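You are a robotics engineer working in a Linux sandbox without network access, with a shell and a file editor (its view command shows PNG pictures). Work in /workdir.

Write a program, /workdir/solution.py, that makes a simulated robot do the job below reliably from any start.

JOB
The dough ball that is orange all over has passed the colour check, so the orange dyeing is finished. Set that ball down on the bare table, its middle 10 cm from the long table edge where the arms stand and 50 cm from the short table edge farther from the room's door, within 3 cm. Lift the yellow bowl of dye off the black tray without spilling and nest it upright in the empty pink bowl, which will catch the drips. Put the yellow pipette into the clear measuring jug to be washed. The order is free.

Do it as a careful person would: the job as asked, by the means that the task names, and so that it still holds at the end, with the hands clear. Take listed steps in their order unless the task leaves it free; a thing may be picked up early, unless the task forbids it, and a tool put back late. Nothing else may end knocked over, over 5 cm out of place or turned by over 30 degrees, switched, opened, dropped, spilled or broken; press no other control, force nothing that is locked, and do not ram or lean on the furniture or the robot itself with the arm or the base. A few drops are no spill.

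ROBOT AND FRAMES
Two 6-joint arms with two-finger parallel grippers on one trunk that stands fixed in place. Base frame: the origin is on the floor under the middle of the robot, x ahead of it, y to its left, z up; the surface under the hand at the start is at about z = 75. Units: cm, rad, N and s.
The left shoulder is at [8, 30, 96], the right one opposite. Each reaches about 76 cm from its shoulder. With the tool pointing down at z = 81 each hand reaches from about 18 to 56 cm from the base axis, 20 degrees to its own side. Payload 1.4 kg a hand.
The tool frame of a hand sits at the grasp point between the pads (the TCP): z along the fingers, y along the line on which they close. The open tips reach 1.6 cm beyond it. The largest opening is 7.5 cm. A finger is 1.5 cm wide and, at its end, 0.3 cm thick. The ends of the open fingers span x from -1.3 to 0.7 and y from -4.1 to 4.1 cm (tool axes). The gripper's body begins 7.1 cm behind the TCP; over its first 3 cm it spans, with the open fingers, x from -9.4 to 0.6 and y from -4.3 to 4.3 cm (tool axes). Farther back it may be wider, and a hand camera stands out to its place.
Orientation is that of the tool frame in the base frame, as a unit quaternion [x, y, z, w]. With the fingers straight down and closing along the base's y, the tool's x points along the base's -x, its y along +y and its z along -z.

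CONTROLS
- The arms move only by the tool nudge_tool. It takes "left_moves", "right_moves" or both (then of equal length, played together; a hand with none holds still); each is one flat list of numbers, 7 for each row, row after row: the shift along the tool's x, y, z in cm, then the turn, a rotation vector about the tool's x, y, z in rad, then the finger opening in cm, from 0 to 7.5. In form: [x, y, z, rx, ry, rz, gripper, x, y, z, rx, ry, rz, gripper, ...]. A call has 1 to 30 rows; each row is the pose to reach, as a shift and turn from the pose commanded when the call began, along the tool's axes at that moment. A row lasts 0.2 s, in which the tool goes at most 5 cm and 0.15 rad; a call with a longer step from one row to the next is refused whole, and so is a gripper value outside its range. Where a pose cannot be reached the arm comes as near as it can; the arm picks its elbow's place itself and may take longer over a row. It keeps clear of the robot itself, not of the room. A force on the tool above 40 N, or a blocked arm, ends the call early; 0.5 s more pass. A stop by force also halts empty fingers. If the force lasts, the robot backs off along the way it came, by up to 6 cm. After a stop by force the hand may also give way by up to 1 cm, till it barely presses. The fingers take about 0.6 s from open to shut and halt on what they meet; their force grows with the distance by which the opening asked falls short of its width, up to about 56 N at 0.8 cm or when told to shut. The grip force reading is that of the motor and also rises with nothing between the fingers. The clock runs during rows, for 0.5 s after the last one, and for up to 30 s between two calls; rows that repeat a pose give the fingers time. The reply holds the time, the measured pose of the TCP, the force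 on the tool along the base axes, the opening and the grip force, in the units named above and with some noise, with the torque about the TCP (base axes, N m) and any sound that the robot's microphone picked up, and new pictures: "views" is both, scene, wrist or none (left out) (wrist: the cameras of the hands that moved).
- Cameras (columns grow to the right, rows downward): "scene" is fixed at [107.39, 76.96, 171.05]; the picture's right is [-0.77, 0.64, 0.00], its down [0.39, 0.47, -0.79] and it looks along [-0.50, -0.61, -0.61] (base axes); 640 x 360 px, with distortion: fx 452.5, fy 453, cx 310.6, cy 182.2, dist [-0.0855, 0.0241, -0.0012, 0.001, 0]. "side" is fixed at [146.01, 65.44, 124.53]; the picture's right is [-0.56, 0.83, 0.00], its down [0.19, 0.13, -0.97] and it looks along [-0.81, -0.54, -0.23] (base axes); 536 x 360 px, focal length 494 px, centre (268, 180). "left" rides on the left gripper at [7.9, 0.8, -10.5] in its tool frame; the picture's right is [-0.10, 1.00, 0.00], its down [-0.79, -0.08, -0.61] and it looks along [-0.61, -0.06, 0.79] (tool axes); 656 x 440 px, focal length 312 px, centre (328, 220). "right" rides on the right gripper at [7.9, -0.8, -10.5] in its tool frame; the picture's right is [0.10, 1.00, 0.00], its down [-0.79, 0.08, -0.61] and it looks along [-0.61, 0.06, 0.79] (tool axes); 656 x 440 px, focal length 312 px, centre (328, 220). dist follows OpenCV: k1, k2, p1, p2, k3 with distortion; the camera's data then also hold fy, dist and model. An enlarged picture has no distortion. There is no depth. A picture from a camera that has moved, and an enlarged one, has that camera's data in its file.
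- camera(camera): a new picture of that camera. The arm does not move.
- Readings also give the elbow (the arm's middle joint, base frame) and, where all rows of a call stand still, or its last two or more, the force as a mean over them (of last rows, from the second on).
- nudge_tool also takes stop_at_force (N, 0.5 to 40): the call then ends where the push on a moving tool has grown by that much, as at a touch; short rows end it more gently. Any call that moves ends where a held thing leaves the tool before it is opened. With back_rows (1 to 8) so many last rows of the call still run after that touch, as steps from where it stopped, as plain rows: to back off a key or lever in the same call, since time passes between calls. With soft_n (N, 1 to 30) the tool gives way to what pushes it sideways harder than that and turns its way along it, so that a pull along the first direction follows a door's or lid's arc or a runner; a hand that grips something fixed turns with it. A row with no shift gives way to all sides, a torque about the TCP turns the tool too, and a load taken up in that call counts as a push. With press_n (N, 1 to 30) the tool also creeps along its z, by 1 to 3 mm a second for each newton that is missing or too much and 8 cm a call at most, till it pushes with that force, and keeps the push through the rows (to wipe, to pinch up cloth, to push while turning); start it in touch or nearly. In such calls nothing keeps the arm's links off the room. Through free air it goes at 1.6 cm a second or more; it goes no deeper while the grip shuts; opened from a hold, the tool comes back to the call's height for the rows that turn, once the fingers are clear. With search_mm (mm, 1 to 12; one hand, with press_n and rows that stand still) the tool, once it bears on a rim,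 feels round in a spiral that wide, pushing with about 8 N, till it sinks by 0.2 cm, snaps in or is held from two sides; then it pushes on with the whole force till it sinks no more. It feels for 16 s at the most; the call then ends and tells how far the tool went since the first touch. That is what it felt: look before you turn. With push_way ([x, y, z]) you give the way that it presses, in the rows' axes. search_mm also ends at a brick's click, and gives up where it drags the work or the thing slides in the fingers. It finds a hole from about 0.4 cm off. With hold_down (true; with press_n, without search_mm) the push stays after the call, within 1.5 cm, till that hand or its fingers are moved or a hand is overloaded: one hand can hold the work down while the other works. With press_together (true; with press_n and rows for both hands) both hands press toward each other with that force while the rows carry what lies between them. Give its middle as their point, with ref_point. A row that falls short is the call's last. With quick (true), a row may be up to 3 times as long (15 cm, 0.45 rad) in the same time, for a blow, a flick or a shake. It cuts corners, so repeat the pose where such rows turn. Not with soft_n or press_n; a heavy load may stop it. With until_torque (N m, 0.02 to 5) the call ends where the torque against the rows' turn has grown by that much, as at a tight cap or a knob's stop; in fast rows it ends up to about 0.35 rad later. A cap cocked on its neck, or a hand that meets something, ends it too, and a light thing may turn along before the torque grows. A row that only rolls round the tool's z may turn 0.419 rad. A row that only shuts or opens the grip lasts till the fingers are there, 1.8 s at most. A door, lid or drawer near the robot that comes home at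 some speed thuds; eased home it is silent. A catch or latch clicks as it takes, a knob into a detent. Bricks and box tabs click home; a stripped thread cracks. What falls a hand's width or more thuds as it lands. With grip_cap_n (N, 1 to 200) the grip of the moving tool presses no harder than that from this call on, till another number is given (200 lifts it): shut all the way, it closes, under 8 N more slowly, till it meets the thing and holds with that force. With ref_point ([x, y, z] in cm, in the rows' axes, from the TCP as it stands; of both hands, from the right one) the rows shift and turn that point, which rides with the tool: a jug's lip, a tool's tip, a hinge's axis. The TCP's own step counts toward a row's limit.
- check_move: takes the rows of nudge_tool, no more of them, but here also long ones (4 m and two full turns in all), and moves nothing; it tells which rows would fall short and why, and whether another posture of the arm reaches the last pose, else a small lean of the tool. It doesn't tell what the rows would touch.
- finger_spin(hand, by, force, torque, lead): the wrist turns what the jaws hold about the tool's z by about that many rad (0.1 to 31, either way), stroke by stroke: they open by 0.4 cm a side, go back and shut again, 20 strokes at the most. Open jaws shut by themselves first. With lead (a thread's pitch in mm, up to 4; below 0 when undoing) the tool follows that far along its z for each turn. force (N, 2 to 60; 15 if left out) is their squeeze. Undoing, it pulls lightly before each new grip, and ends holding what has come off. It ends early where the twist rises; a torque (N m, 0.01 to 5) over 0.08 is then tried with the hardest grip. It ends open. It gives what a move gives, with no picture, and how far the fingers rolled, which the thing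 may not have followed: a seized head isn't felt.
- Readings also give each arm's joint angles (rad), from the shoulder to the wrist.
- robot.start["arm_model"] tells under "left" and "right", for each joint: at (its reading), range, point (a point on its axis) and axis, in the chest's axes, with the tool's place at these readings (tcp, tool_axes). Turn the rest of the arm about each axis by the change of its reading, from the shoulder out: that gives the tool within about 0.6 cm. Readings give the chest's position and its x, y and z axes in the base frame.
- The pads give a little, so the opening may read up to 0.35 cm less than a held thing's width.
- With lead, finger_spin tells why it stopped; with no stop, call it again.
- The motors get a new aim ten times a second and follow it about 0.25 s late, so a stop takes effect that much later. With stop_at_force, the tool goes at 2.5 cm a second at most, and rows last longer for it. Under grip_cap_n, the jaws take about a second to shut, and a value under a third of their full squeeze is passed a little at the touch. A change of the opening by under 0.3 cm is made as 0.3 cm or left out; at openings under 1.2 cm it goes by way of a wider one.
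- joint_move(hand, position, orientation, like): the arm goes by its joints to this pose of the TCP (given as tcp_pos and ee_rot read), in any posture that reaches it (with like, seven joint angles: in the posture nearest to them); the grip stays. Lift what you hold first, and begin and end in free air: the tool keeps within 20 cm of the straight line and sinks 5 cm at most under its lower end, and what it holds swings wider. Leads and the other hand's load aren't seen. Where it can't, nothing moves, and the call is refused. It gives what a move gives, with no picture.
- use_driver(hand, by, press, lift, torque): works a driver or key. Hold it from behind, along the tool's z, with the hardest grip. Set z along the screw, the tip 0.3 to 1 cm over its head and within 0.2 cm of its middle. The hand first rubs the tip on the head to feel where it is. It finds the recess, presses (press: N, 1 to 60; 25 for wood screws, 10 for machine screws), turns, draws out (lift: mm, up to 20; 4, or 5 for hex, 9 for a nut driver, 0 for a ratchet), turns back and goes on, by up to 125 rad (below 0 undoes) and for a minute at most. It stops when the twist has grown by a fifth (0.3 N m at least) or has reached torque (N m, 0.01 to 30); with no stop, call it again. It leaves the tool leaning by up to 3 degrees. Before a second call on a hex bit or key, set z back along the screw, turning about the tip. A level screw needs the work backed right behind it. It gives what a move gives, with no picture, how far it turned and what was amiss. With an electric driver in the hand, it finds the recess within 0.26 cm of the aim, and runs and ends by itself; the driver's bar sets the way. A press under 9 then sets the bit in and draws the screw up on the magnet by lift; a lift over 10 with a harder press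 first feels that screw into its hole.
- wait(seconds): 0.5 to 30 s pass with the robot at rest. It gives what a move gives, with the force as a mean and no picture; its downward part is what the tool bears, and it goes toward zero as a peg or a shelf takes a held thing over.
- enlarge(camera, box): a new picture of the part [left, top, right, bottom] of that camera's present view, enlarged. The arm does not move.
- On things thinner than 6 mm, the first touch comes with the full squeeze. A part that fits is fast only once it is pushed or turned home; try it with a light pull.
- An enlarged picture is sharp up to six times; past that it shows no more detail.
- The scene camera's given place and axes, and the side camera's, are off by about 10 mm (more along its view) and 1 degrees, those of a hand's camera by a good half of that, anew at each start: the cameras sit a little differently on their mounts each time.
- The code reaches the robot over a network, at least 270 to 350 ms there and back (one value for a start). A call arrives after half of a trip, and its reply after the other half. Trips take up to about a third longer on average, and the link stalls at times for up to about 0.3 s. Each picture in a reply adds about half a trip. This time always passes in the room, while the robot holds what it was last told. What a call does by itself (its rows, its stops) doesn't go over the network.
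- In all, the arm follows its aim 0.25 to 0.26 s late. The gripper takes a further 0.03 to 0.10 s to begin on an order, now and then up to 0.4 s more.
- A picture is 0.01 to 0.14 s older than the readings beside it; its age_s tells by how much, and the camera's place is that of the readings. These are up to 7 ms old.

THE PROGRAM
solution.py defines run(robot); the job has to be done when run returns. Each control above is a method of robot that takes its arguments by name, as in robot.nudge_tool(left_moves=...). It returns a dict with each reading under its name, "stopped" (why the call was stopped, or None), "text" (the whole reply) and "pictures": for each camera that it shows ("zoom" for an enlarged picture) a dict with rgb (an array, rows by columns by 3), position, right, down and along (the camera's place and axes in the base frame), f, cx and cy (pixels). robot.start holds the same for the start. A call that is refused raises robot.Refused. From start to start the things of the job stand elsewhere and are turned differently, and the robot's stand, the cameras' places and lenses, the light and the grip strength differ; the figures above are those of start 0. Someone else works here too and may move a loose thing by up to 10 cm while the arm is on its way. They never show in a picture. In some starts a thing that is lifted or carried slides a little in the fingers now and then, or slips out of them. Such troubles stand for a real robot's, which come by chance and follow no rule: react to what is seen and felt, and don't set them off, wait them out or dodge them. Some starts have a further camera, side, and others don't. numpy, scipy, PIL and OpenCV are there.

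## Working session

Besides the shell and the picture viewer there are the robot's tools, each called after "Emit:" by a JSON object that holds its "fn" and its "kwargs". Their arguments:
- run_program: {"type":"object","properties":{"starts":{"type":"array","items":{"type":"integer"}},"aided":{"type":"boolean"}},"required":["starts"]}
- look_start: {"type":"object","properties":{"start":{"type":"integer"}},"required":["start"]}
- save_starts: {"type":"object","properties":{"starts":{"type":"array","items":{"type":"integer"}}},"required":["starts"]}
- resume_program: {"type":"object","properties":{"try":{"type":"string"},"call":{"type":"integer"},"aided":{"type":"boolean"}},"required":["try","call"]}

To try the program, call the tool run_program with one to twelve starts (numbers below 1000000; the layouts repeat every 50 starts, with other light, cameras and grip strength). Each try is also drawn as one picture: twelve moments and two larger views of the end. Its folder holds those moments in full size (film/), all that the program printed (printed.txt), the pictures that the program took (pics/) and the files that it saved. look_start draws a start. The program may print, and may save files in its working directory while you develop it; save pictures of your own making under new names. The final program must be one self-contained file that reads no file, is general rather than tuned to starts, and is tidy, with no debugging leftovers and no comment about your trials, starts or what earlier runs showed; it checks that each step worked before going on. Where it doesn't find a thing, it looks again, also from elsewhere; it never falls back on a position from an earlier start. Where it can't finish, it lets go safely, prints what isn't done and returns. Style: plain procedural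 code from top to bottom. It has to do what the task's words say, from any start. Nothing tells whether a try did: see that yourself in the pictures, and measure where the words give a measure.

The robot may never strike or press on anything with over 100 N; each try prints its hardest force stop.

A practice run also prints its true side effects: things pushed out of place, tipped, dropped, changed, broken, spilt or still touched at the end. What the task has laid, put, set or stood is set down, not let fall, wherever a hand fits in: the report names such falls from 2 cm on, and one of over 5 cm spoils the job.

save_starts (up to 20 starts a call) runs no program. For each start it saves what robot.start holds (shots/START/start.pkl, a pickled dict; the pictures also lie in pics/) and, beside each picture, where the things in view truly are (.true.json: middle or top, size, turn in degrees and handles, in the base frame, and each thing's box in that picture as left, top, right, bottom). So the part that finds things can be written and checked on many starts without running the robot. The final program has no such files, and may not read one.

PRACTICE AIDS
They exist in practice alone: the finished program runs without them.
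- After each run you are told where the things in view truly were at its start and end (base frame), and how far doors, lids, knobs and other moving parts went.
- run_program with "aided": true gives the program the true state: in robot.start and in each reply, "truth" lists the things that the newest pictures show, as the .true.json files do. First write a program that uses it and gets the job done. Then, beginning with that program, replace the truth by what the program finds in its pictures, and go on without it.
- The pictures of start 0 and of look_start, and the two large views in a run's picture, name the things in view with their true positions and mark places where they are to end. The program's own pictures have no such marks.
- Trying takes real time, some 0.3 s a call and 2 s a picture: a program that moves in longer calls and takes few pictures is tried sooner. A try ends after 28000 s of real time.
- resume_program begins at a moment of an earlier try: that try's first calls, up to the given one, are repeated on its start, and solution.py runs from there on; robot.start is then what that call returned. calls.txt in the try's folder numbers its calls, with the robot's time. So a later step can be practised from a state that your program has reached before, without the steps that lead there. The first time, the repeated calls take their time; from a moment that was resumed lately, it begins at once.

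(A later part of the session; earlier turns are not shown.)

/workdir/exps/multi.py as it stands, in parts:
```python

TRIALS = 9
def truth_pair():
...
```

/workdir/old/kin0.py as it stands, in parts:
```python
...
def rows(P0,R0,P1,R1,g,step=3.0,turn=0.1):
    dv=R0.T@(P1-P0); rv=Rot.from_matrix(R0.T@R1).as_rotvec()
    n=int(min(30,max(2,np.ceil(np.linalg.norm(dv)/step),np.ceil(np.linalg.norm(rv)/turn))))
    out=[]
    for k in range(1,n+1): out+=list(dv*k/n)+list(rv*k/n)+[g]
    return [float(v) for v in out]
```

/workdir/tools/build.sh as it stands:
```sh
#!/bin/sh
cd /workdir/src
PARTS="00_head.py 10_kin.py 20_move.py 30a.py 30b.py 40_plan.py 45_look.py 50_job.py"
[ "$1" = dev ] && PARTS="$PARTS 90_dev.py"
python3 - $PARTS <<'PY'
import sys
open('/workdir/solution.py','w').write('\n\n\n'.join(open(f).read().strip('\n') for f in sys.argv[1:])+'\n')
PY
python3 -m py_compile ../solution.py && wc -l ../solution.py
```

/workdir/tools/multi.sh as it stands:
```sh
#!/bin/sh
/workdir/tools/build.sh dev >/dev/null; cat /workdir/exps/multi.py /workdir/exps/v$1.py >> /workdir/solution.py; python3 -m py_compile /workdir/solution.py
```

```bash
cd /workdir && sed -i 's/^TRIALS = 9/TRIALS = 7/' exps/multi.py && cat exps/v0.py && sh tools/multi.sh 0 && wc -l solution.py
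```

```text
1732 solution.py
```

Emit:
{"fn": "run_program", "kwargs": {"starts": [500,502,504,506,510,512,519,523,529,535,557,588], "aided": true}}

```text
start 500: the program ran to its end; ended at 662 s after 239 calls; force stops 0; side effects: pink bowl tipped; pink bowl on the floor; spilled 34 ml or g; pink bowl was pushed out of place; something was spilt; picture: runs/068_start500/film.png
truly, at the start (base frame, cm): all-orange dough ball middle [63.0, 20.0, 77.7], turned 90.0 degrees; craft table middle [102.0, 20.0, 37.5], turned 90.0 degrees; plastic bowl middle [66.0, 9.0, 78.0], turned 90.0 degrees; plastic bowl middle [46.2, 30.7, 77.7], turned 88.0 degrees; yellow pipette middle [45.0, 7.3, 75.5], turned -90.0 degrees; measuring jug middle [65.5, -20.0, 82.2], turned 0.0 degrees; scrap of dried leaf middle [50.8, 18.2, 75.2], turned 90.0 degrees; dark dried chickpea middle [51.3, 9.8, 75.3], turned 90.0 degrees; dark dried chickpea middle [50.1, 7.9, 75.4], turned 90.0 degrees; steel mixing bowl middle [57.0, -54.0, 80.2], turned 90.0 degrees; yellow pipette bulb middle [45.4, 1.9, 75.7], slid to -0.0 (shut 0.0, open 0.6); orange-dotted dough ball middle [70.5, 22.0, 77.4], turned 90.0 degrees; dark dried chickpea middle [59.4, -4.1, 75.4], turned 90.0 degrees; lid middle [47.5, 67.0, 86.1], turned 98.0 degrees; dye bottle middle [47.5, 67.0, 80.8], turned 98.0 degrees; orange-flecked dough ball middle [72.5, 13.2, 77.4], turned 90.0 degrees
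truly, at the end (base frame, cm): all-orange dough ball middle [50.5, -21.4, 77.4], turned 45.0 degrees; craft table middle [102.0, 20.0, 37.5], turned 90.0 degrees; plastic bowl middle [48.7, 27.3, 77.7], turned 5.0 degrees; plastic bowl middle [3.7, 45.9, 2.7], turned 116.0 degrees; measuring jug middle [65.5, -20.0, 82.2], turned 0.0 degrees; scrap of dried leaf middle [50.8, 18.2, 75.2], turned 90.0 degrees; orange-dotted dough ball middle [70.5, 22.0, 77.4], turned 90.0 degrees; orange-flecked dough ball middle [72.9, 13.4, 77.4], turned 87.0 degrees; split dough ball middle [77.1, 28.1, 77.4], turned 90.0 degrees; steel mixing bowl middle [57.0, -54.0, 80.2], turned 90.0 degrees; blue-patched dough ball middle [77.6, 15.0, 77.5], turned 93.0 degrees; dark dried chickpea middle [59.4, -4.1, 75.4], turned 90.0 degrees; dented dough ball middle [73.0, 2.1, 77.6], turned 90.0 degrees; lid middle [47.5, 67.0, 86.1], turned 98.0 degrees; flat-sided dough ball middle [74.6, -3.5, 77.3], turned 90.0 degrees; orange and pink dough ball middle [87.1, 31.9, 77.5], turned 90.0 degrees
truly, parts that move: yellow pipette bulb slides from 0 (shut) to 6 (open) mm: -0 at the start, -0 to -0 on the way, -0 at the end; red-stained pipette bulb slides from 0 (shut) to 6 (open) mm: -0 at the start, -0 to -0 on the way, -0 at the end; kitchen scale tare button slides from 0 (shut) to 2 (open) mm: -0 at the start, -0 to -0 on the way, -0 at the end
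A move was cut short: stopped in row 14 (left hand): the held thing left the tool; the commanded pose is now the measured one

start 502: the program ran to its end; ended at 675 s after 254 calls; force stops 0; side effects: none; picture: runs/068_start502/film.png
truly, at the start (base frame, cm): all-orange dough ball middle [58.0, 25.0, 77.7], turned 90.0 degrees; craft table middle [97.0, 25.0, 37.5], turned 90.0 degrees; plastic bowl middle [61.0, 14.0, 78.0], turned 90.0 degrees; plastic bowl middle [41.1, 37.3, 77.7], turned 86.0 degrees; yellow pipette middle [40.0, 6.6, 75.5], turned 88.0 degrees; measuring jug middle [60.5, -15.0, 82.2], turned 0.0 degrees; scrap of dried leaf middle [45.8, 23.2, 75.2], turned 90.0 degrees; dark dried chickpea middle [46.3, 14.8, 75.3], turned 90.0 degrees; yellow pipette bulb middle [39.8, 12.0, 75.7], slid to -0.0 (shut 0.0, open 0.6); dark dried chickpea middle [45.1, 12.9, 75.4], turned 90.0 degrees; steel mixing bowl middle [52.0, -49.0, 80.2], turned 90.0 degrees; orange-dotted dough ball middle [65.5, 27.0, 77.4], turned 90.0 degrees; orange-flecked dough ball middle [67.5, 18.2, 77.4], turned 90.0 degrees; split dough ball middle [72.1, 33.1, 77.4], turned 90.0 degrees; kitchen scale middle [72.0, -29.5, 75.9], turned 94.0 degrees; dark dried chickpea middle [54.4, 0.9, 75.4], turned 90.0 degrees
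truly, at the end (base frame, cm): all-orange dough ball middle [45.2, -17.1, 77.4], turned 77.0 degrees; craft table middle [97.0, 25.0, 37.5], turned 90.0 degrees; plastic bowl middle [40.6, 33.3, 79.3], turned 23.0 degrees; plastic bowl middle [40.6, 33.3, 77.7], turned 63.0 degrees; yellow pipette middle [40.0, 6.6, 75.5], turned 88.0 degrees; measuring jug middle [60.5, -15.0, 82.2], turned 0.0 degrees; scrap of dried leaf middle [45.8, 23.2, 75.2], turned 90.0 degrees; steel mixing bowl middle [52.0, -49.0, 80.2], turned 90.0 degrees; yellow pipette bulb middle [39.8, 12.0, 75.7], slid to -0.0 (shut 0.0, open 0.6); dark dried chickpea middle [46.3, 14.8, 75.3], turned 90.0 degrees; dark dried chickpea middle [45.1, 12.9, 75.4], turned 90.0 degrees; orange-dotted dough ball middle [65.5, 27.0, 77.4], turned 90.0 degrees; lid middle [42.5, 72.0, 86.1], turned 98.0 degrees; dye bottle middle [42.5, 72.0, 80.8], turned 98.0 degrees
truly, parts that move: yellow pipette bulb slides from 0 (shut) to 6 (open) mm: -0 at the start, -0 to -0 on the way, -0 at the end; kitchen scale tare button slides from 0 (shut) to 2 (open) mm: -0 at the start, -0 to -0 on the way, -0 at the end; red-stained pipette bulb slides from 0 (shut) to 6 (open) mm: -0 at the start, -0 to -0 on the way, -0 at the end
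A move was cut short: stopped in row 5 (left hand): the held thing left the tool; the commanded pose is now the measured one
A move was cut short: stopped in row 6 (left hand): the held thing left the tool; the commanded pose is now the measured one

start 504: the program ran to its end; ended at 1263 s after 458 calls; force stops 0; side effects: pink bowl was pushed out of place; picture: runs/068_start504/film.png
truly, at the start (base frame, cm): all-orange dough ball middle [63.0, 20.0, 77.7], turned 90.0 degrees; craft table middle [102.0, 20.0, 37.5], turned 90.0 degrees; plastic bowl middle [66.0, 9.0, 78.0], turned 90.0 degrees; plastic bowl middle [46.2, 32.6, 77.7], turned -168.0 degrees; yellow pipette middle [47.2, -11.1, 75.5], turned -65.0 degrees; measuring jug middle [65.5, -20.0, 82.2], turned 0.0 degrees; scrap of dried leaf middle [50.8, 18.2, 75.2], turned 90.0 degrees; dark dried chickpea middle [51.3, 9.8, 75.3], turned 90.0 degrees; dark dried chickpea middle [50.1, 7.9, 75.4], turned 90.0 degrees; steel mixing bowl middle [57.0, -54.0, 80.2], turned 90.0 degrees; orange-dotted dough ball middle [70.5, 22.0, 77.4], turned 90.0 degrees; dark dried chickpea middle [59.4, -4.1, 75.4], turned 90.0 degrees; lid middle [47.5, 67.0, 86.1], turned 98.0 degrees; orange-flecked dough ball middle [72.5, 13.2, 77.4], turned 90.0 degrees; dye bottle middle [47.5, 67.0, 80.8], turned 98.0 degrees; split dough ball middle [77.1, 28.1, 77.4], turned 90.0 degrees
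truly, at the end (base frame, cm): all-orange dough ball middle [51.2, -21.8, 77.4], turned 45.0 degrees; craft table middle [102.0, 20.0, 37.5], turned 90.0 degrees; plastic bowl middle [42.4, 28.6, 79.6], turned -161.0 degrees; plastic bowl middle [42.4, 28.6, 77.7], turned 159.0 degrees; yellow pipette middle [47.2, -11.1, 75.5], turned -65.0 degrees; measuring jug middle [65.5, -20.0, 82.2], turned 0.0 degrees; scrap of dried leaf middle [50.8, 18.2, 75.2], turned 90.0 degrees; dark dried chickpea middle [50.1, 7.9, 75.4], turned 90.0 degrees; steel mixing bowl middle [57.0, -54.0, 80.2], turned 90.0 degrees; yellow pipette bulb middle [49.8, -15.9, 75.7], slid to -0.0 (shut 0.0, open 0.6); lid middle [47.5, 67.0, 86.1], turned 98.0 degrees; dye bottle middle [47.5, 67.0, 80.8], turned 98.0 degrees
truly, parts that move: yellow pipette bulb slides from 0 (shut) to 6 (open) mm: -0 at the start, -0 to -0 on the way, -0 at the end; red-stained pipette bulb slides from 0 (shut) to 6 (open) mm: -0 at the start, -0 to -0 on the way, -0 at the end; kitchen scale tare button slides from 0 (shut) to 2 (open) mm: -0 at the start, -0 to -0 on the way, -0 at the end

start 506: the program ran to its end; ended at 1071 s after 390 calls; force stops 0; side effects: pink bowl was pushed out of place; picture: runs/068_start506/film.png
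truly, at the start (base frame, cm): all-orange dough ball middle [68.0, 20.0, 77.7], turned 90.0 degrees; craft table middle [107.0, 20.0, 37.5], turned 90.0 degrees; plastic bowl middle [71.0, 9.0, 78.0], turned 90.0 degrees; plastic bowl middle [50.8, 32.9, 77.7], turned 112.0 degrees; yellow pipette middle [50.3, 3.6, 75.5], turned 88.0 degrees; measuring jug middle [70.5, -20.0, 82.2], turned 0.0 degrees; scrap of dried leaf middle [55.8, 18.2, 75.2], turned 90.0 degrees; yellow pipette bulb middle [50.1, 9.0, 75.7], slid to -0.0 (shut 0.0, open 0.6); dark dried chickpea middle [56.3, 9.8, 75.3], turned 90.0 degrees; dark dried chickpea middle [55.1, 7.9, 75.4], turned 90.0 degrees; steel mixing bowl middle [62.0, -54.0, 80.2], turned 90.0 degrees; dark dried chickpea middle [64.4, -4.1, 75.4], turned 90.0 degrees; orange-dotted dough ball middle [75.5, 22.0, 77.4], turned 90.0 degrees; lid middle [52.5, 67.0, 86.1], turned 98.0 degrees; dye bottle middle [52.5, 67.0, 80.8], turned 98.0 degrees; orange-flecked dough ball middle [77.5, 13.2, 77.4], turned 90.0 degrees
truly, at the end (base frame, cm): all-orange dough ball middle [55.5, -21.7, 77.4], turned 77.0 degrees; craft table middle [107.0, 20.0, 37.5], turned 90.0 degrees; plastic bowl middle [46.9, 26.1, 79.3], turned -52.0 degrees; plastic bowl middle [46.9, 26.1, 77.7], turned -112.0 degrees; yellow pipette middle [50.3, 3.6, 75.5], turned 88.0 degrees; measuring jug middle [70.5, -20.0, 82.2], turned 0.0 degrees; scrap of dried leaf middle [55.8, 18.2, 75.2], turned 90.0 degrees; dark dried chickpea middle [55.1, 7.9, 75.4], turned 90.0 degrees; orange-dotted dough ball middle [75.5, 22.0, 77.4], turned 90.0 degrees; steel mixing bowl middle [62.0, -54.0, 80.2], turned 90.0 degrees; dark dried chickpea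 middle [64.4, -4.1, 75.4], turned 90.0 degrees; orange-flecked dough ball middle [77.8, 13.4, 77.4], turned 91.0 degrees; lid middle [52.5, 67.0, 86.1], turned 98.0 degrees; dye bottle middle [52.5, 67.0, 80.8], turned 98.0 degrees; split dough ball middle [82.1, 28.1, 77.4], turned 90.0 degrees
truly, parts that move: yellow pipette bulb slides from 0 (shut) to 6 (open) mm: -0 at the start, -0 to -0 on the way, -0 at the end; red-stained pipette bulb slides from 0 (shut) to 6 (open) mm: -0 at the start, -0 to -0 on the way, -0 at the end; kitchen scale tare button slides from 0 (shut) to 2 (open) mm: -0 at the start, -0 to -0 on the way, -0 at the end

start 510: the program ran to its end; ended at 1523 s after 552 calls; force stops 0; side effects: yellow bowl tipped; spilled 134 ml or g; pink bowl was pushed out of place; something was spilt; picture: runs/068_start510/film.png
truly, at the start (base frame, cm): all-orange dough ball middle [63.0, 20.0, 77.7], turned 90.0 degrees; craft table middle [102.0, 20.0, 37.5], turned 90.0 degrees; plastic bowl middle [66.0, 9.0, 78.0], turned 90.0 degrees; plastic bowl middle [45.0, 30.3, 77.7], turned -97.0 degrees; yellow pipette middle [45.0, 3.8, 75.5], turned 104.0 degrees; measuring jug middle [65.5, -20.0, 82.2], turned 0.0 degrees; scrap of dried leaf middle [50.8, 18.2, 75.2], turned 90.0 degrees; yellow pipette bulb middle [43.4, 9.0, 75.7], slid to -0.0 (shut 0.0, open 0.6); dark dried chickpea middle [51.3, 9.8, 75.3], turned 90.0 degrees; dark dried chickpea middle [50.1, 7.9, 75.4], turned 90.0 degrees; steel mixing bowl middle [57.0, -54.0, 80.2], turned 90.0 degrees; orange-dotted dough ball middle [70.5, 22.0, 77.4], turned 90.0 degrees; dark dried chickpea middle [59.4, -4.1, 75.4], turned 90.0 degrees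; lid middle [47.5, 67.0, 86.1], turned 98.0 degrees; orange-flecked dough ball middle [72.5, 13.2, 77.4], turned 90.0 degrees; dye bottle middle [47.5, 67.0, 80.8], turned 98.0 degrees
truly, at the end (base frame, cm): all-orange dough ball middle [50.4, -21.9, 77.4], turned 60.0 degrees; craft table middle [102.0, 20.0, 37.5], turned 90.0 degrees; plastic bowl middle [130.9, -122.8, 5.0], turned -104.0 degrees; plastic bowl middle [41.9, 25.2, 77.7], turned -105.0 degrees; yellow pipette middle [45.0, 3.8, 75.5], turned 104.0 degrees; measuring jug middle [65.5, -20.0, 82.2], turned 0.0 degrees; yellow pipette bulb middle [43.4, 9.0, 75.7], slid to -0.0 (shut 0.0, open 0.6); dark dried chickpea middle [50.1, 7.9, 75.4], turned 90.0 degrees; dark dried chickpea middle [51.3, 9.8, 75.3], turned 90.0 degrees; lid middle [47.5, 67.0, 86.1], turned 98.0 degrees; dye bottle middle [47.5, 67.0, 80.8], turned 98.0 degrees; lid middle [48.7, 73.8, 86.1], turned 80.0 degrees; dye bottle middle [48.7, 73.8, 80.8], turned 80.0 degrees
truly, parts that move: yellow pipette bulb slides from 0 (shut) to 6 (open) mm: -0 at the start, -0 to -0 on the way, -0 at the end; kitchen scale tare button slides from 0 (shut) to 2 (open) mm: -0 at the start, -0 to -0 on the way, -0 at the end; red-stained pipette bulb slides from 0 (shut) to 6 (open) mm: -0 at the start, -0 to -0 on the way, -0 at the end
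A move was cut short: stopped in row 17 (left hand): the held thing left the tool; the commanded pose is now the measured one

start 512: the program ran to its end; ended at 1222 s after 443 calls; force stops 0; side effects: pink bowl was pushed out of place; picture: runs/068_start512/film.png
truly, at the start (base frame, cm): all-orange dough ball middle [63.0, 25.0, 77.7], turned 90.0 degrees; craft table middle [102.0, 25.0, 37.5], turned 90.0 degrees; plastic bowl middle [66.0, 14.0, 78.0], turned 90.0 degrees; plastic bowl middle [45.4, 37.2, 77.7], turned 14.0 degrees; yellow pipette middle [46.8, 4.9, 75.5], turned 141.0 degrees; measuring jug middle [65.5, -15.0, 82.2], turned 0.0 degrees; scrap of dried leaf middle [50.8, 23.2, 75.2], turned 90.0 degrees; dark dried chickpea middle [51.3, 14.8, 75.3], turned 90.0 degrees; dark dried chickpea middle [50.1, 12.9, 75.4], turned 90.0 degrees; yellow pipette bulb middle [42.3, 7.9, 75.7], slid to -0.0 (shut 0.0, open 0.6); steel mixing bowl middle [57.0, -49.0, 80.2], turned 90.0 degrees; orange-dotted dough ball middle [70.5, 27.0, 77.4], turned 90.0 degrees; orange-flecked dough ball middle [72.5, 18.2, 77.4], turned 90.0 degrees; dark dried chickpea middle [59.4, 0.9, 75.4], turned 90.0 degrees; split dough ball middle [77.1, 33.1, 77.4], turned 90.0 degrees; kitchen scale middle [77.0, -29.5, 75.9], turned 94.0 degrees
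truly, at the end (base frame, cm): all-orange dough ball middle [50.8, -16.7, 77.4], turned 75.0 degrees; craft table middle [102.0, 25.0, 37.5], turned 90.0 degrees; plastic bowl middle [44.5, 31.4, 79.3], turned -172.0 degrees; plastic bowl middle [44.5, 31.4, 77.7], turned 48.0 degrees; yellow pipette middle [46.8, 4.9, 75.5], turned 141.0 degrees; measuring jug middle [65.5, -15.0, 82.2], turned 0.0 degrees; scrap of dried leaf middle [50.8, 23.2, 75.2], turned 90.0 degrees; yellow pipette bulb middle [42.3, 7.9, 75.7], slid to -0.0 (shut 0.0, open 0.6); dark dried chickpea middle [50.1, 12.9, 75.4], turned 90.0 degrees; steel mixing bowl middle [57.0, -49.0, 80.2], turned 90.0 degrees; orange-dotted dough ball middle [70.5, 27.0, 77.4], turned 90.0 degrees
truly, parts that move: yellow pipette bulb slides from 0 (shut) to 6 (open) mm: -0 at the start, -0 to -0 on the way, -0 at the end; red-stained pipette bulb slides from 0 (shut) to 6 (open) mm: -0 at the start, -0 to -0 on the way, -0 at the end; kitchen scale tare button slides from 0 (shut) to 2 (open) mm: -0 at the start, -0 to -0 on the way, -0 at the end

start 519: the program ran to its end; ended at 1336 s after 487 calls; force stops 0; side effects: pink bowl was pushed out of place; something was spilt; picture: runs/068_start519/film.png
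truly, at the start (base frame, cm): all-orange dough ball middle [58.0, 20.0, 77.7], turned 90.0 degrees; craft table middle [97.0, 20.0, 37.5], turned 90.0 degrees; plastic bowl middle [61.0, 9.0, 78.0], turned 90.0 degrees; plastic bowl middle [40.5, 28.0, 77.7], turned -23.0 degrees; yellow pipette middle [45.9, -8.7, 75.5], turned 105.0 degrees; measuring jug middle [60.5, -20.0, 82.2], turned 0.0 degrees; scrap of dried leaf middle [45.8, 18.2, 75.2], turned 90.0 degrees; dark dried chickpea middle [46.3, 9.8, 75.3], turned 90.0 degrees; dark dried chickpea middle [45.1, 7.9, 75.4], turned 90.0 degrees; steel mixing bowl middle [52.0, -54.0, 80.2], turned 90.0 degrees; orange-dotted dough ball middle [65.5, 22.0, 77.4], turned 90.0 degrees; yellow pipette bulb middle [44.1, -3.6, 75.7], slid to -0.0 (shut 0.0, open 0.6); dark dried chickpea middle [54.4, -4.1, 75.4], turned 90.0 degrees; split dough ball middle [72.1, 28.1, 77.4], turned 90.0 degrees; orange-flecked dough ball middle [67.5, 13.2, 77.4], turned 90.0 degrees; kitchen scale middle [72.0, -34.5, 75.9], turned 94.0 degrees
truly, at the end (base frame, cm): all-orange dough ball middle [45.6, -21.8, 77.4], turned 44.0 degrees; craft table middle [97.0, 20.0, 37.5], turned 90.0 degrees; plastic bowl middle [61.7, 9.0, 78.0], turned -70.0 degrees; plastic bowl middle [12.3, 29.8, 2.7], turned -17.0 degrees; measuring jug middle [60.5, -20.0, 82.2], turned 0.0 degrees; steel mixing bowl middle [52.0, -54.0, 80.2], turned 90.0 degrees; scrap of dried leaf middle [45.8, 18.2, 75.2], turned 90.0 degrees; orange-dotted dough ball middle [65.5, 22.0, 77.4], turned 90.0 degrees
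truly, parts that move: yellow pipette bulb slides from 0 (shut) to 6 (open) mm: -0 at the start, -0 to -0 on the way, -0 at the end; kitchen scale tare button slides from 0 (shut) to 2 (open) mm: -0 at the start, -0 to -0 on the way, -0 at the end; red-stained pipette bulb slides from 0 (shut) to 6 (open) mm: -0 at the start, -0 to -0 on the way, -0 at the end

start 523: the program ran to its end; ended at 1259 s after 447 calls; force stops 0; side effects: pink bowl was pushed out of place; picture: runs/068_start523/film.png
truly, at the start (base frame, cm): all-orange dough ball middle [63.0, 20.0, 77.7], turned 90.0 degrees; craft table middle [102.0, 20.0, 37.5], turned 90.0 degrees; plastic bowl middle [66.0, 9.0, 78.0], turned 90.0 degrees; plastic bowl middle [45.8, 35.0, 77.7], turned 22.0 degrees; yellow pipette middle [42.5, -7.3, 75.5], turned -110.0 degrees; measuring jug middle [65.5, -20.0, 82.2], turned 0.0 degrees; yellow pipette bulb middle [41.0, -12.5, 75.7], slid to -0.0 (shut 0.0, open 0.6); dark dried chickpea middle [51.3, 9.8, 75.3], turned 90.0 degrees; dark dried chickpea middle [50.1, 7.9, 75.4], turned 90.0 degrees; steel mixing bowl middle [57.0, -54.0, 80.2], turned 90.0 degrees; orange-dotted dough ball middle [70.5, 22.0, 77.4], turned 90.0 degrees; dark dried chickpea middle [59.4, -4.1, 75.4], turned 90.0 degrees; lid middle [47.5, 67.0, 86.1], turned 98.0 degrees; dye bottle middle [47.5, 67.0, 80.8], turned 98.0 degrees; orange-flecked dough ball middle [72.5, 13.2, 77.4], turned 90.0 degrees; split dough ball middle [77.1, 28.1, 77.4], turned 90.0 degrees
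truly, at the end (base frame, cm): all-orange dough ball middle [51.0, -21.8, 77.4], turned 29.0 degrees; craft table middle [102.0, 20.0, 37.5], turned 90.0 degrees; plastic bowl middle [42.5, 29.1, 79.3], turned 151.0 degrees; plastic bowl middle [42.5, 29.1, 77.7], turned 11.0 degrees; yellow pipette middle [42.5, -7.3, 75.5], turned -110.0 degrees; measuring jug middle [65.5, -20.0, 82.2], turned 0.0 degrees; scrap of dried leaf middle [50.8, 18.2, 75.2], turned 90.0 degrees; steel mixing bowl middle [57.0, -54.0, 80.2], turned 90.0 degrees; dark dried chickpea middle [50.1, 7.9, 75.4], turned 90.0 degrees; yellow pipette bulb middle [41.0, -12.5, 75.7], slid to -0.0 (shut 0.0, open 0.6); lid middle [47.5, 67.0, 86.1], turned 98.0 degrees; dye bottle middle [47.5, 67.0, 80.8], turned 98.0 degrees
truly, parts that move: yellow pipette bulb slides from 0 (shut) to 6 (open) mm: -0 at the start, -0 to -0 on the way, -0 at the end; kitchen scale tare button slides from 0 (shut) to 2 (open) mm: -0 at the start, -0 to -0 on the way, -0 at the end; red-stained pipette bulb slides from 0 (shut) to 6 (open) mm: -0 at the start, -0 to -0 on the way, -0 at the end

start 529: the program ran to its end; ended at 431 s after 159 calls; force stops 0; side effects: none; picture: runs/068_start529/film.png
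truly, at the start (base frame, cm): all-orange dough ball middle [58.0, 25.0, 77.7], turned 90.0 degrees; craft table middle [97.0, 25.0, 37.5], turned 90.0 degrees; plastic bowl middle [61.0, 14.0, 78.0], turned 90.0 degrees; plastic bowl middle [40.7, 36.3, 77.7], turned 9.0 degrees; yellow pipette middle [37.3, -8.3, 75.5], turned 88.0 degrees; measuring jug middle [60.5, -15.0, 82.2], turned 0.0 degrees; scrap of dried leaf middle [45.8, 23.2, 75.2], turned 90.0 degrees; dark dried chickpea middle [46.3, 14.8, 75.3], turned 90.0 degrees; dark dried chickpea middle [45.1, 12.9, 75.4], turned 90.0 degrees; steel mixing bowl middle [52.0, -49.0, 80.2], turned 90.0 degrees; orange-dotted dough ball middle [65.5, 27.0, 77.4], turned 90.0 degrees; orange-flecked dough ball middle [67.5, 18.2, 77.4], turned 90.0 degrees; split dough ball middle [72.1, 33.1, 77.4], turned 90.0 degrees; kitchen scale middle [72.0, -29.5, 75.9], turned 94.0 degrees; dark dried chickpea middle [54.4, 0.9, 75.4], turned 90.0 degrees; blue-patched dough ball middle [72.2, 19.9, 77.5], turned 90.0 degrees
truly, at the end (base frame, cm): all-orange dough ball middle [45.6, -17.1, 77.4], turned 75.0 degrees; craft table middle [97.0, 25.0, 37.5], turned 90.0 degrees; plastic bowl middle [41.0, 33.5, 79.3], turned 36.0 degrees; plastic bowl middle [41.0, 33.5, 77.7], turned -4.0 degrees; yellow pipette middle [37.3, -8.3, 75.5], turned 88.0 degrees; measuring jug middle [60.5, -15.0, 82.2], turned 0.0 degrees; scrap of dried leaf middle [45.8, 23.2, 75.2], turned 90.0 degrees; steel mixing bowl middle [52.0, -49.0, 80.2], turned 90.0 degrees; dark dried chickpea middle [46.3, 14.8, 75.3], turned 90.0 degrees; dark dried chickpea middle [45.1, 12.9, 75.4], turned 90.0 degrees; orange-dotted dough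 ball middle [65.5, 27.0, 77.4], turned 90.0 degrees; lid middle [42.5, 72.0, 86.1], turned 98.0 degrees; dye bottle middle [42.5, 72.0, 80.8], turned 98.0 degrees; orange-flecked dough ball middle [67.8, 18.4, 77.4], turned 87.0 degrees
truly, parts that move: yellow pipette bulb slides from 0 (shut) to 6 (open) mm: -0 at the start, -0 to -0 on the way, -0 at the end; kitchen scale tare button slides from 0 (shut) to 2 (open) mm: -0 at the start, -0 to -0 on the way, -0 at the end; red-stained pipette bulb slides from 0 (shut) to 6 (open) mm: -0 at the start, -0 to -0 on the way, -0 at the end
A move was cut short: stopped in row 6 (left hand): the held thing left the tool; the commanded pose is now the measured one

start 535: the program ran to its end; ended at 795 s after 293 calls; force stops 0; side effects: none; picture: runs/068_start535/film.png
truly, at the start (base frame, cm): all-orange dough ball middle [63.0, 15.0, 77.7], turned 90.0 degrees; craft table middle [102.0, 15.0, 37.5], turned 90.0 degrees; plastic bowl middle [66.0, 4.0, 78.0], turned 90.0 degrees; plastic bowl middle [47.3, 23.0, 77.7], turned -92.0 degrees; yellow pipette middle [43.9, -5.3, 75.5], turned 114.0 degrees; measuring jug middle [65.5, -25.0, 82.2], turned 0.0 degrees; scrap of dried leaf middle [50.8, 13.2, 75.2], turned 90.0 degrees; dark dried chickpea middle [51.3, 4.8, 75.3], turned 90.0 degrees; dark dried chickpea middle [50.1, 2.9, 75.4], turned 90.0 degrees; dark dried chickpea middle [59.4, -9.1, 75.4], turned 90.0 degrees; lid middle [47.5, 62.0, 86.1], turned 98.0 degrees; dye bottle middle [47.5, 62.0, 80.8], turned 98.0 degrees; steel mixing bowl middle [57.0, -59.0, 80.2], turned 90.0 degrees; orange-dotted dough ball middle [70.5, 17.0, 77.4], turned 90.0 degrees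; split dough ball middle [77.1, 23.1, 77.4], turned 90.0 degrees; orange-flecked dough ball middle [72.5, 8.2, 77.4], turned 90.0 degrees
truly, at the end (base frame, cm): all-orange dough ball middle [50.5, -27.0, 77.4], turned 73.0 degrees; craft table middle [102.0, 15.0, 37.5], turned 90.0 degrees; plastic bowl middle [48.1, 21.8, 79.3], turned -29.0 degrees; plastic bowl middle [48.1, 21.8, 77.7], turned -109.0 degrees; yellow pipette middle [43.9, -5.3, 75.5], turned 114.0 degrees; measuring jug middle [65.5, -25.0, 82.2], turned 0.0 degrees; scrap of dried leaf middle [50.8, 13.2, 75.2], turned 90.0 degrees; yellow pipette bulb middle [41.4, -0.5, 75.7], slid to -0.0 (shut 0.0, open 0.6); dark dried chickpea middle [50.1, 2.9, 75.4], turned 90.0 degrees; steel mixing bowl middle [57.0, -59.0, 80.2], turned 90.0 degrees; lid middle [47.5, 62.0, 86.1], turned 98.0 degrees; orange-dotted dough ball middle [70.5, 17.0, 77.4], turned 90.0 degrees; dye bottle middle [47.5, 62.0, 80.8], turned 98.0 degrees
truly, parts that move: yellow pipette bulb slides from 0 (shut) to 6 (open) mm: -0 at the start, -0 to -0 on the way, -0 at the end; red-stained pipette bulb slides from 0 (shut) to 6 (open) mm: -0 at the start, -0 to -0 on the way, -0 at the end; kitchen scale tare button slides from 0 (shut) to 2 (open) mm: -0 at the start, -0 to -0 on the way, -0 at the end
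A move was cut short: stopped in row 9 (left hand): the held thing left the tool; the commanded pose is now the measured one

start 557: the program ran to its end; ended at 557 s after 195 calls; force stops 0; side effects: pink bowl tipped; pink bowl on the floor; spilled 10 ml or g; pink bowl was pushed out of place; something was spilt; picture: runs/068_start557/film.png
truly, at the start (base frame, cm): all-orange dough ball middle [68.0, 20.0, 77.7], turned 90.0 degrees; craft table middle [107.0, 20.0, 37.5], turned 90.0 degrees; plastic bowl middle [71.0, 9.0, 78.0], turned 90.0 degrees; plastic bowl middle [51.1, 36.1, 77.7], turned 87.0 degrees; yellow pipette middle [53.3, -3.6, 75.5], turned -88.0 degrees; measuring jug middle [70.5, -20.0, 82.2], turned 0.0 degrees; scrap of dried leaf middle [55.8, 18.2, 75.2], turned 90.0 degrees; dark dried chickpea middle [56.3, 9.8, 75.3], turned 90.0 degrees; dark dried chickpea middle [55.1, 7.9, 75.4], turned 90.0 degrees; steel mixing bowl middle [62.0, -54.0, 80.2], turned 90.0 degrees; dark dried chickpea middle [64.4, -4.1, 75.4], turned 90.0 degrees; orange-dotted dough ball middle [75.5, 22.0, 77.4], turned 90.0 degrees; lid middle [52.5, 67.0, 86.1], turned 98.0 degrees; dye bottle middle [52.5, 67.0, 80.8], turned 98.0 degrees; orange-flecked dough ball middle [77.5, 13.2, 77.4], turned 90.0 degrees; split dough ball middle [82.1, 28.1, 77.4], turned 90.0 degrees
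truly, at the end (base frame, cm): all-orange dough ball middle [55.3, -21.7, 77.4], turned 75.0 degrees; craft table middle [107.0, 20.0, 37.5], turned 90.0 degrees; plastic bowl middle [54.3, 28.3, 77.7], turned 54.0 degrees; plastic bowl middle [32.0, 40.8, 2.7], turned -42.0 degrees; yellow pipette middle [53.3, -3.6, 75.5], turned -88.0 degrees; measuring jug middle [70.5, -20.0, 82.2], turned 0.0 degrees; scrap of dried leaf middle [55.8, 18.2, 75.2], turned 90.0 degrees; orange-dotted dough ball middle [75.5, 22.0, 77.4], turned 90.0 degrees; orange-flecked dough ball middle [77.5, 13.2, 77.4], turned 90.0 degrees; split dough ball middle [82.1, 28.1, 77.4], turned 90.0 degrees; blue-patched dough ball middle [82.2, 14.9, 77.5], turned 90.0 degrees; lid middle [52.5, 67.0, 86.1], turned 98.0 degrees; steel mixing bowl middle [62.0, -54.0, 80.2], turned 90.0 degrees; dried chickpea middle [86.2, 31.5, 75.7], turned 90.0 degrees; dark dried chickpea middle [64.4, -4.1, 75.4], turned 90.0 degrees; dented dough ball middle [78.0, 2.1, 77.6], turned 90.0 degrees
truly, parts that move: yellow pipette bulb slides from 0 (shut) to 6 (open) mm: -0 at the start, -0 to -0 on the way, -0 at the end; red-stained pipette bulb slides from 0 (shut) to 6 (open) mm: -0 at the start, -0 to -0 on the way, -0 at the end; kitchen scale tare button slides from 0 (shut) to 2 (open) mm: -0 at the start, -0 to -0 on the way, -0 at the end
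A move was cut short: stopped in row 14 (left hand): the held thing left the tool; the commanded pose is now the measured one

start 588: the program ran to its end; ended at 1333 s after 489 calls; force stops 1, the hardest at 40 N; side effects: pink bowl was pushed out of place; picture: runs/068_start588/film.png
truly, at the start (base frame, cm): all-orange dough ball middle [63.0, 20.0, 77.7], turned 90.0 degrees; craft table middle [102.0, 20.0, 37.5], turned 90.0 degrees; plastic bowl middle [66.0, 9.0, 78.0], turned 90.0 degrees; plastic bowl middle [45.7, 30.6, 77.7], turned -79.0 degrees; yellow pipette middle [45.8, -9.6, 75.5], turned -12.0 degrees; measuring jug middle [65.5, -20.0, 82.2], turned 0.0 degrees; scrap of dried leaf middle [50.8, 18.2, 75.2], turned 90.0 degrees; yellow pipette bulb middle [51.2, -10.4, 75.7], slid to -0.0 (shut 0.0, open 0.6); dark dried chickpea middle [51.3, 9.8, 75.3], turned 90.0 degrees; dark dried chickpea middle [50.1, 7.9, 75.4], turned 90.0 degrees; steel mixing bowl middle [57.0, -54.0, 80.2], turned 90.0 degrees; orange-dotted dough ball middle [70.5, 22.0, 77.4], turned 90.0 degrees; dark dried chickpea middle [59.4, -4.1, 75.4], turned 90.0 degrees; lid middle [47.5, 67.0, 86.1], turned 98.0 degrees; orange-flecked dough ball middle [72.5, 13.2, 77.4], turned 90.0 degrees; split dough ball middle [77.1, 28.1, 77.4], turned 90.0 degrees
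truly, at the end (base frame, cm): all-orange dough ball middle [50.2, -22.0, 77.4], turned 60.0 degrees; craft table middle [102.0, 20.0, 37.5], turned 90.0 degrees; plastic bowl middle [44.5, 21.5, 79.4], turned -153.0 degrees; plastic bowl middle [44.5, 21.5, 77.7], turned 150.0 degrees; yellow pipette middle [45.8, -9.6, 75.5], turned -12.0 degrees; measuring jug middle [65.5, -20.0, 82.2], turned 0.0 degrees; scrap of dried leaf middle [50.8, 18.2, 75.2], turned 90.0 degrees; dark dried chickpea middle [50.1, 7.9, 75.4], turned 90.0 degrees; steel mixing bowl middle [57.0, -54.0, 80.2], turned 90.0 degrees; yellow pipette bulb middle [51.2, -10.4, 75.7], slid to -0.0 (shut 0.0, open 0.6); orange-dotted dough ball middle [70.5, 22.0, 77.4], turned 90.0 degrees
truly, parts that move: yellow pipette bulb slides from 0 (shut) to 6 (open) mm: -0 at the start, -0 to -0 on the way, -0 at the end; red-stained pipette bulb slides from 0 (shut) to 6 (open) mm: -0 at the start, -0 to -0 on the way, -0 at the end; kitchen scale tare button slides from 0 (shut) to 2 (open) mm: -0 at the start, -0 to -0 on the way, -0 at the end
A move was cut short: stopped in row 1 (left hand): the force on the tool passed its limit at 40 N (the readings are from after the stop); the commanded pose is now the measured one
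A move was cut short: stopped in row 8 (left hand): the held thing left the tool; the commanded pose is now the measured one
```

```bash
cd /workdir && cat > tools/cagestat.py <<'E'
import sys,re,glob,numpy as np
def vec(s): return np.array([float(x) for x in s.split()])
for d in sorted(glob.glob('/workdir/runs/%s_*'%sys.argv[1])):
    S={}; rows=[]; cur=None; out=[]
    for l in open(d+'/log.txt'):
        m=re.match(r'\s+TRUE (yellow|pink) \[(.*?)\] (\S+) ?(\S*)',l)
        if m:
            S[m[1]]=(vec(m[2]),float(m[3]),float(m[4] or 0))
            if cur is not None: cur['ev'].append((step,m[1],S[m[1]]))
            continue
        if re.match(r'\d',l):
            f=l.split(); chain=f[3] if f[2] in 'lr' else ''
            if 'let_bowl_in' in chain:
                if cur is None: cur={'n':f[0],'ev':[],'P0':S['pink'],'k':0,'steps':[]}
                tail=chain.split('let_bowl_in>')[1]; step=len(cur['steps']); cur['steps'].append((tail,float(re.search(r'gap (\S+)',l)[1]),'stopped' in l))
            elif cur is not None:
                rows.append(cur); cur=None
            if 'stopped' in l: rows.append('   STOP %s %s'%(f[0],chain))
            if 'straighten_bowl>settle' in chain and (not rows or rows[-1]!='   press'): rows.append('   press')
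        if l.startswith('TRIAL') and 'let_bowl_in' not in l: 
            if cur is not None: rows.append(cur); cur=None
            rows.append('   '+l.strip())
    print(d.split('/')[-1])
    for r in rows:
        if isinstance(r,str): print(r); continue
        txt=[]
        for i,(tail,gap,st) in enumerate(r['steps']):
            Y=[e[2] for e in r['ev'] if e[0]==i and e[1]=='yellow']; P=[e[2] for e in r['ev'] if e[0]==i and e[1]=='pink']
            s=''
            if Y: s+='z%.1f/%d'%(Y[-1][0][2],Y[-1][2])
            if P: s+=' P%.1f/%+d/%d'%(np.linalg.norm((P[-1][0]-r['P0'][0])[:2]),(P[-1][1]-r['P0'][1]+180)%360-180,P[-1][2])
            tag={'shift_to_rim>set_fingers':'f','shift_to_rim>move':'s','move':'m'}.get(tail,'b')
            txt.append(tag+(':'+s.strip() if s else '')+('(g%.2f)'%gap if tag=='f' and i>4 else ''))
        print('  ',r['n'],' '.join(t for t in txt if t not in('b','f','m')))
E
python3 tools/cagestat.py 068
```

```text
068_start500
   70 m:z81.0/12 m:z80.4/13 P0.3/+2/0 s f:z80.4/14 P0.6/-1/2(g0.45) m:z79.9/6 b:z79.3/0
   TRIAL stuck
   146 m:z81.0/14 m:z80.6/14 s f:P0.5/-9/1(g0.46) m:z80.0/7 m:z79.6/3 b:z79.3/0
   210 m:z81.1/14 m:z80.5/14 P0.4/+0/0 s f(g0.38) m:z79.9/6 m:z79.6/3 b:z79.3/0 P0.7/-5/0
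   STOP 236 _run><genexpr>><lambda>>unnest>set_down>travel
   TRIAL dropped
068_start502
   70 m:z80.8/9 m:z80.2/10 f:z79.3/0 P0.5/+0/0 s f(g0.08)
   STOP 132 _run>handle_bowl>nest_bowl>let_bowl_in>shift_to_rim>move
   127 m:z81.2/13 m:z80.5/14 f:z79.6/3 P0.5/-2/1 s:z79.3/0 P0.9/-2/0
   STOP 148 _run><genexpr>><lambda>>unnest>lift_bowl>move
   TRIAL stuck
   240 m:z81.4/14 m:z80.5/15 P0.3/-1/1 f:z80.2/10 s f:z80.2/10 P1.4/-12/2(g0.30) m:z79.8/5 m:z79.3/0
   TRIAL dropped
068_start504
   73 m:z81.0/13 m:z80.5/13 P0.3/-1/0 s f(g0.32) m:z79.9/6 b:z79.3/0
   131 m:z81.1/14 m:z80.5/14 s f(g0.38) m:z79.8/5 P0.3/-1/0 m:z79.4/1
   190 m:z81.1/12 m:z80.6/13 P0.3/+1/0 s f:P0.6/-1/2(g0.46) m:z80.1/6 m:z79.8/3
   249 m:z81.1/12 m:z80.5/13 P0.4/+1/0 s f(g0.30) m:z79.9/4 m:z79.6/1
   TRIAL stuck
   326 m:z81.1/13 m:z80.6/14 s f:P0.4/-1/1(g0.40) m:z80.2/7 P0.4/-1/0 m:z79.8/2
   387 m:z81.1/14 m:z80.6/14 P0.2/+0/0 s:z79.6/0 P0.7/+0/0 f(g0.00)
   446 m:z81.0/13 m:z80.4/13 P0.4/+0/0 s f:z80.4/13 P0.5/-2/1(g0.44) m:z80.0/8 m:z79.6/3 P0.6/-1/0
   TRIAL fin
068_start506
   88 m:z81.1/12 m:z80.5/13 P0.3/-2/0 s:z79.8/5 P0.5/-3/0 f(g0.00)
   TRIAL stuck
   164 m:z81.0/13 m:z80.6/13 s f:z80.4/13 P0.6/-11/2(g0.34) m:z79.8/4 m:z79.5/1
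   228 m:z81.3/15 m:z81.1/17 m:z80.8/17 f:z80.5/12 s:P0.3/+0/0 f:z80.5/12 P0.7/-3/1(g0.29) m:z80.1/6 m:z79.5/0 P0.7/-4/0
   TRIAL stuck
   TRIAL stuck
   324 m:z81.0/13 m:z80.5/13 s:P0.3/+3/0 f:P0.5/+6/1(g0.42) m:z79.9/7 m:z79.4/1
   TRIAL stuck
   TRIAL stuck
   TRIAL stuck
   TRIAL fin
068_start510
   86 m:z81.1/14 m:z80.6/14 s f:z80.5/15 P0.4/+4/2(g0.45) m:z80.1/8 m:z79.7/4 b:z79.3/0
   148 m:z81.1/15 m:z80.7/15 P0.4/+1/0 s f(g0.42) m:z80.2/7 m:z79.6/1
   211 m:z80.8/13 f:z80.6/13 s f:z80.5/14 P0.5/+7/1(g0.39) m:z79.8/5 m:z79.3/0 P0.7/+8/0
   273 m:z81.1/14 m:z80.6/14 s f:P0.3/-2/1(g0.39) m:z80.3/9 m:z79.8/3
   TRIAL stuck
   354 m:z81.0/14 m:z80.6/15 P0.3/+4/0 f:z79.3/0 P0.8/+6/0 s f(g0.00)
   413 m:z81.1/14 m:z80.6/14 s f:z80.6/14 P0.5/+2/1(g0.36) m:z80.1/7 m:z79.6/1
   STOP 482 _run>handle_bowl>nest_bowl>let_bowl_in>move
   474 m:z81.2/15 m:z80.7/17 P0.4/+2/0 s f:z80.7/17 P0.6/+4/1(g0.36) m:z80.3/11 m:z137.3/123 P1.2/-3/0
   TRIAL fin
068_start512
   75 m:z81.2/15 m:z80.6/15 P0.4/+0/0 s f(g0.43) m:z80.1/9 m:z79.7/4 P0.4/-2/0 b:z79.3/0
   135 m:z81.2/14 m:z80.5/14 s f:P0.3/-4/0(g0.34) m:z79.8/5 m:z79.5/2
   200 m:z81.0/14 m:z80.6/15 s f:P0.5/+4/3(g0.45) m:z80.0/8 m:z79.6/3 b:z79.3/0
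   260 m:z81.1/13 m:z80.5/13 P0.4/+1/0 s f(g0.33) m:z79.8/5 b:z79.3/0
   318 m:z81.3/15 m:z80.7/15 P0.3/+1/0 f:z79.3/0 P0.7/-2/0 s f(g0.00)
   375 m:z81.0/13 m:z80.5/13 P0.4/-1/0 s f(g0.37) m:z79.9/6 m:z79.6/2 b:z79.3/0
   433 m:z80.9/14 m:z80.5/14 P0.3/+0/0 f:z79.3/0 P1.2/+2/0 s f(g0.00)
   TRIAL fin
068_start519
   71 m:z81.2/14 m:z80.6/14 P0.3/+0/0 f:z79.3/0 P0.5/-1/0 s f(g0.03)
   TRIAL stuck
   TRIAL stuck
   160 m:z81.4/15 m:z80.7/16 s f:z80.7/18 P0.6/-2/3(g0.47) m:z80.4/12 m:z79.9/6 b:z79.3/0
   220 m:z81.7/15 m:z81.4/17 m:z80.8/17 s f:z80.8/19 P0.5/-3/0(g0.45) m:z80.0/6 b:z79.4/0
   279 m:z80.9/13 m:z80.6/13 s f:z80.6/15 P0.5/-7/2(g0.32) m:z80.2/8 m:z79.9/5 P0.2/-8/0 b:z79.3/0
   344 m:z81.0/14 m:z80.7/14 f:z79.4/0 P0.5/-3/0 s f(g0.02)
   413 m:z81.2/14 m:z80.7/16 s f:z80.8/18 P0.6/-12/0(g0.47) m:z80.4/12 m:z79.8/5 P0.5/-14/0
   TRIAL fin
068_start523
   71 m:z81.0/13 m:z80.6/13 P0.3/+3/0 s f(g0.43) m:z80.1/6 P0.6/+2/0 b:z79.6/0
   129 m:z81.0/14 P0.3/+1/0 m:z80.5/14 s f:P0.5/+4/0(g0.33) m:z79.8/5 m:z79.5/2 P0.6/+7/0
   187 m:z81.0/14 m:z80.5/14 P0.4/-2/0 s f:z80.5/15 P0.6/-7/0(g0.46) m:z80.0/7 m:z79.6/3 b:z79.3/0
   249 m:z81.2/15 m:z80.7/15 P0.3/-20/0 s f:z80.6/17 P0.5/-34/2(g0.43) m:z80.1/8 m:z79.6/3 b:z79.3/0
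   310 m:z81.1/15 m:z80.6/15 P0.4/+1/0 s f:P0.8/+0/1(g0.40) m:z80.0/7 m:z79.6/2 b:z79.3/0
   374 m:z81.2/14 m:z80.5/14 P0.4/-1/0 s f:z80.5/15(g0.43) m:z80.0/7 m:z79.6/3 b:z79.3/0
   434 m:z81.0/14 m:z80.5/14 s f:z80.5/15 P0.5/-2/1(g0.43) m:z80.1/9 m:z79.7/4 P0.5/-1/0 b:z79.3/0
   TRIAL fin
068_start529
   75 m:z81.1/13 m:z80.4/13 s f:z80.5/14 P0.8/-5/0(g0.37) m:z80.0/7 m:z79.8/5 P0.8/-5/0 b:z79.3/0
   STOP 99 _run><genexpr>><lambda>>unnest>lift_bowl>move
   148 m:z81.2/13 m:z80.5/14 f:z79.5/3 P0.4/-2/3 s:z79.3/0 P0.7/-1/0 f(g0.00)
   TRIAL dropped
068_start535
   87 m:z80.8/13 m:z80.4/13 P0.3/+2/0 f:z79.3/0 P0.9/+4/0 s f(g0.00)
   145 m:z79.9/5 m:z79.9/4 P0.4/+0/0 f:z79.3/0 P1.0/-2/0 s f:z79.3/0 P0.7/-8/0(g0.26)
   204 m:z81.0/14 m:z80.6/14 P0.3/+1/0 f:z80.2/8 P0.6/+2/0 s f:z80.2/8 P0.8/-1/1(g0.29) m:z79.7/1
   STOP 229 _run><genexpr>><lambda>>unnest>lift_bowl>move
   280 m:z81.0/13 m:z80.5/13 P0.4/+0/0 s f:z80.5/14 P0.2/+3/2(g0.45) m:z80.0/7 m:z79.3/0 P0.4/+4/0
   TRIAL dropped
068_start557
   86 m:z80.9/13 m:z80.4/13 P0.3/+1/0 s f:z80.4/12 P0.3/-3/1(g0.36) m:z79.8/5 b:z79.3/0
   TRIAL stuck
   164 m:z81.1/14 m:z80.6/15 P0.4/-2/0 s f:z80.5/14(g0.34) m:z79.9/6 m:z79.5/1 b:z79.3/0
   STOP 192 _run><genexpr>><lambda>>unnest>set_down>travel
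   TRIAL dropped
068_start588
   87 m:z80.9/15 m:z80.6/14 s f:P0.4/+4/2(g0.32) m:z79.9/7 m:z79.6/3 b:z79.3/0
   STOP 110 _run><genexpr>><lambda>>unnest>grip>set_fingers
   162 m:z81.0/15 m:z80.6/15 s f:P0.4/-5/2(g0.45) m:z80.2/9 m:z79.6/3 b:z79.3/0
   STOP 233 _run>handle_bowl>nest_bowl>let_bowl_in>shift_to_rim>move
   228 m:z81.0/14 m:z80.5/15 P0.4/+0/0 f:z79.7/4 P0.7/+0/0 s
   285 m:z81.2/14 m:z80.5/15 P0.4/+2/0 s f:z80.5/14 P0.7/-1/0(g0.45) m:z80.0/7 m:z79.6/2 b:z79.3/0
   342 m:z81.1/15 m:z80.7/15 P0.3/+3/0 s f(g0.38) m:z80.2/8 m:z79.7/2
   401 m:z80.9/14 m:z80.6/14 s f:P0.3/+0/0(g0.45) m:z80.1/6
   TRIAL stuck
   476 m:z80.9/15 m:z80.6/15 P0.3/+2/0 s f(g0.32) m:z80.1/7 m:z79.8/4 b:z79.4/0
   TRIAL fin
```

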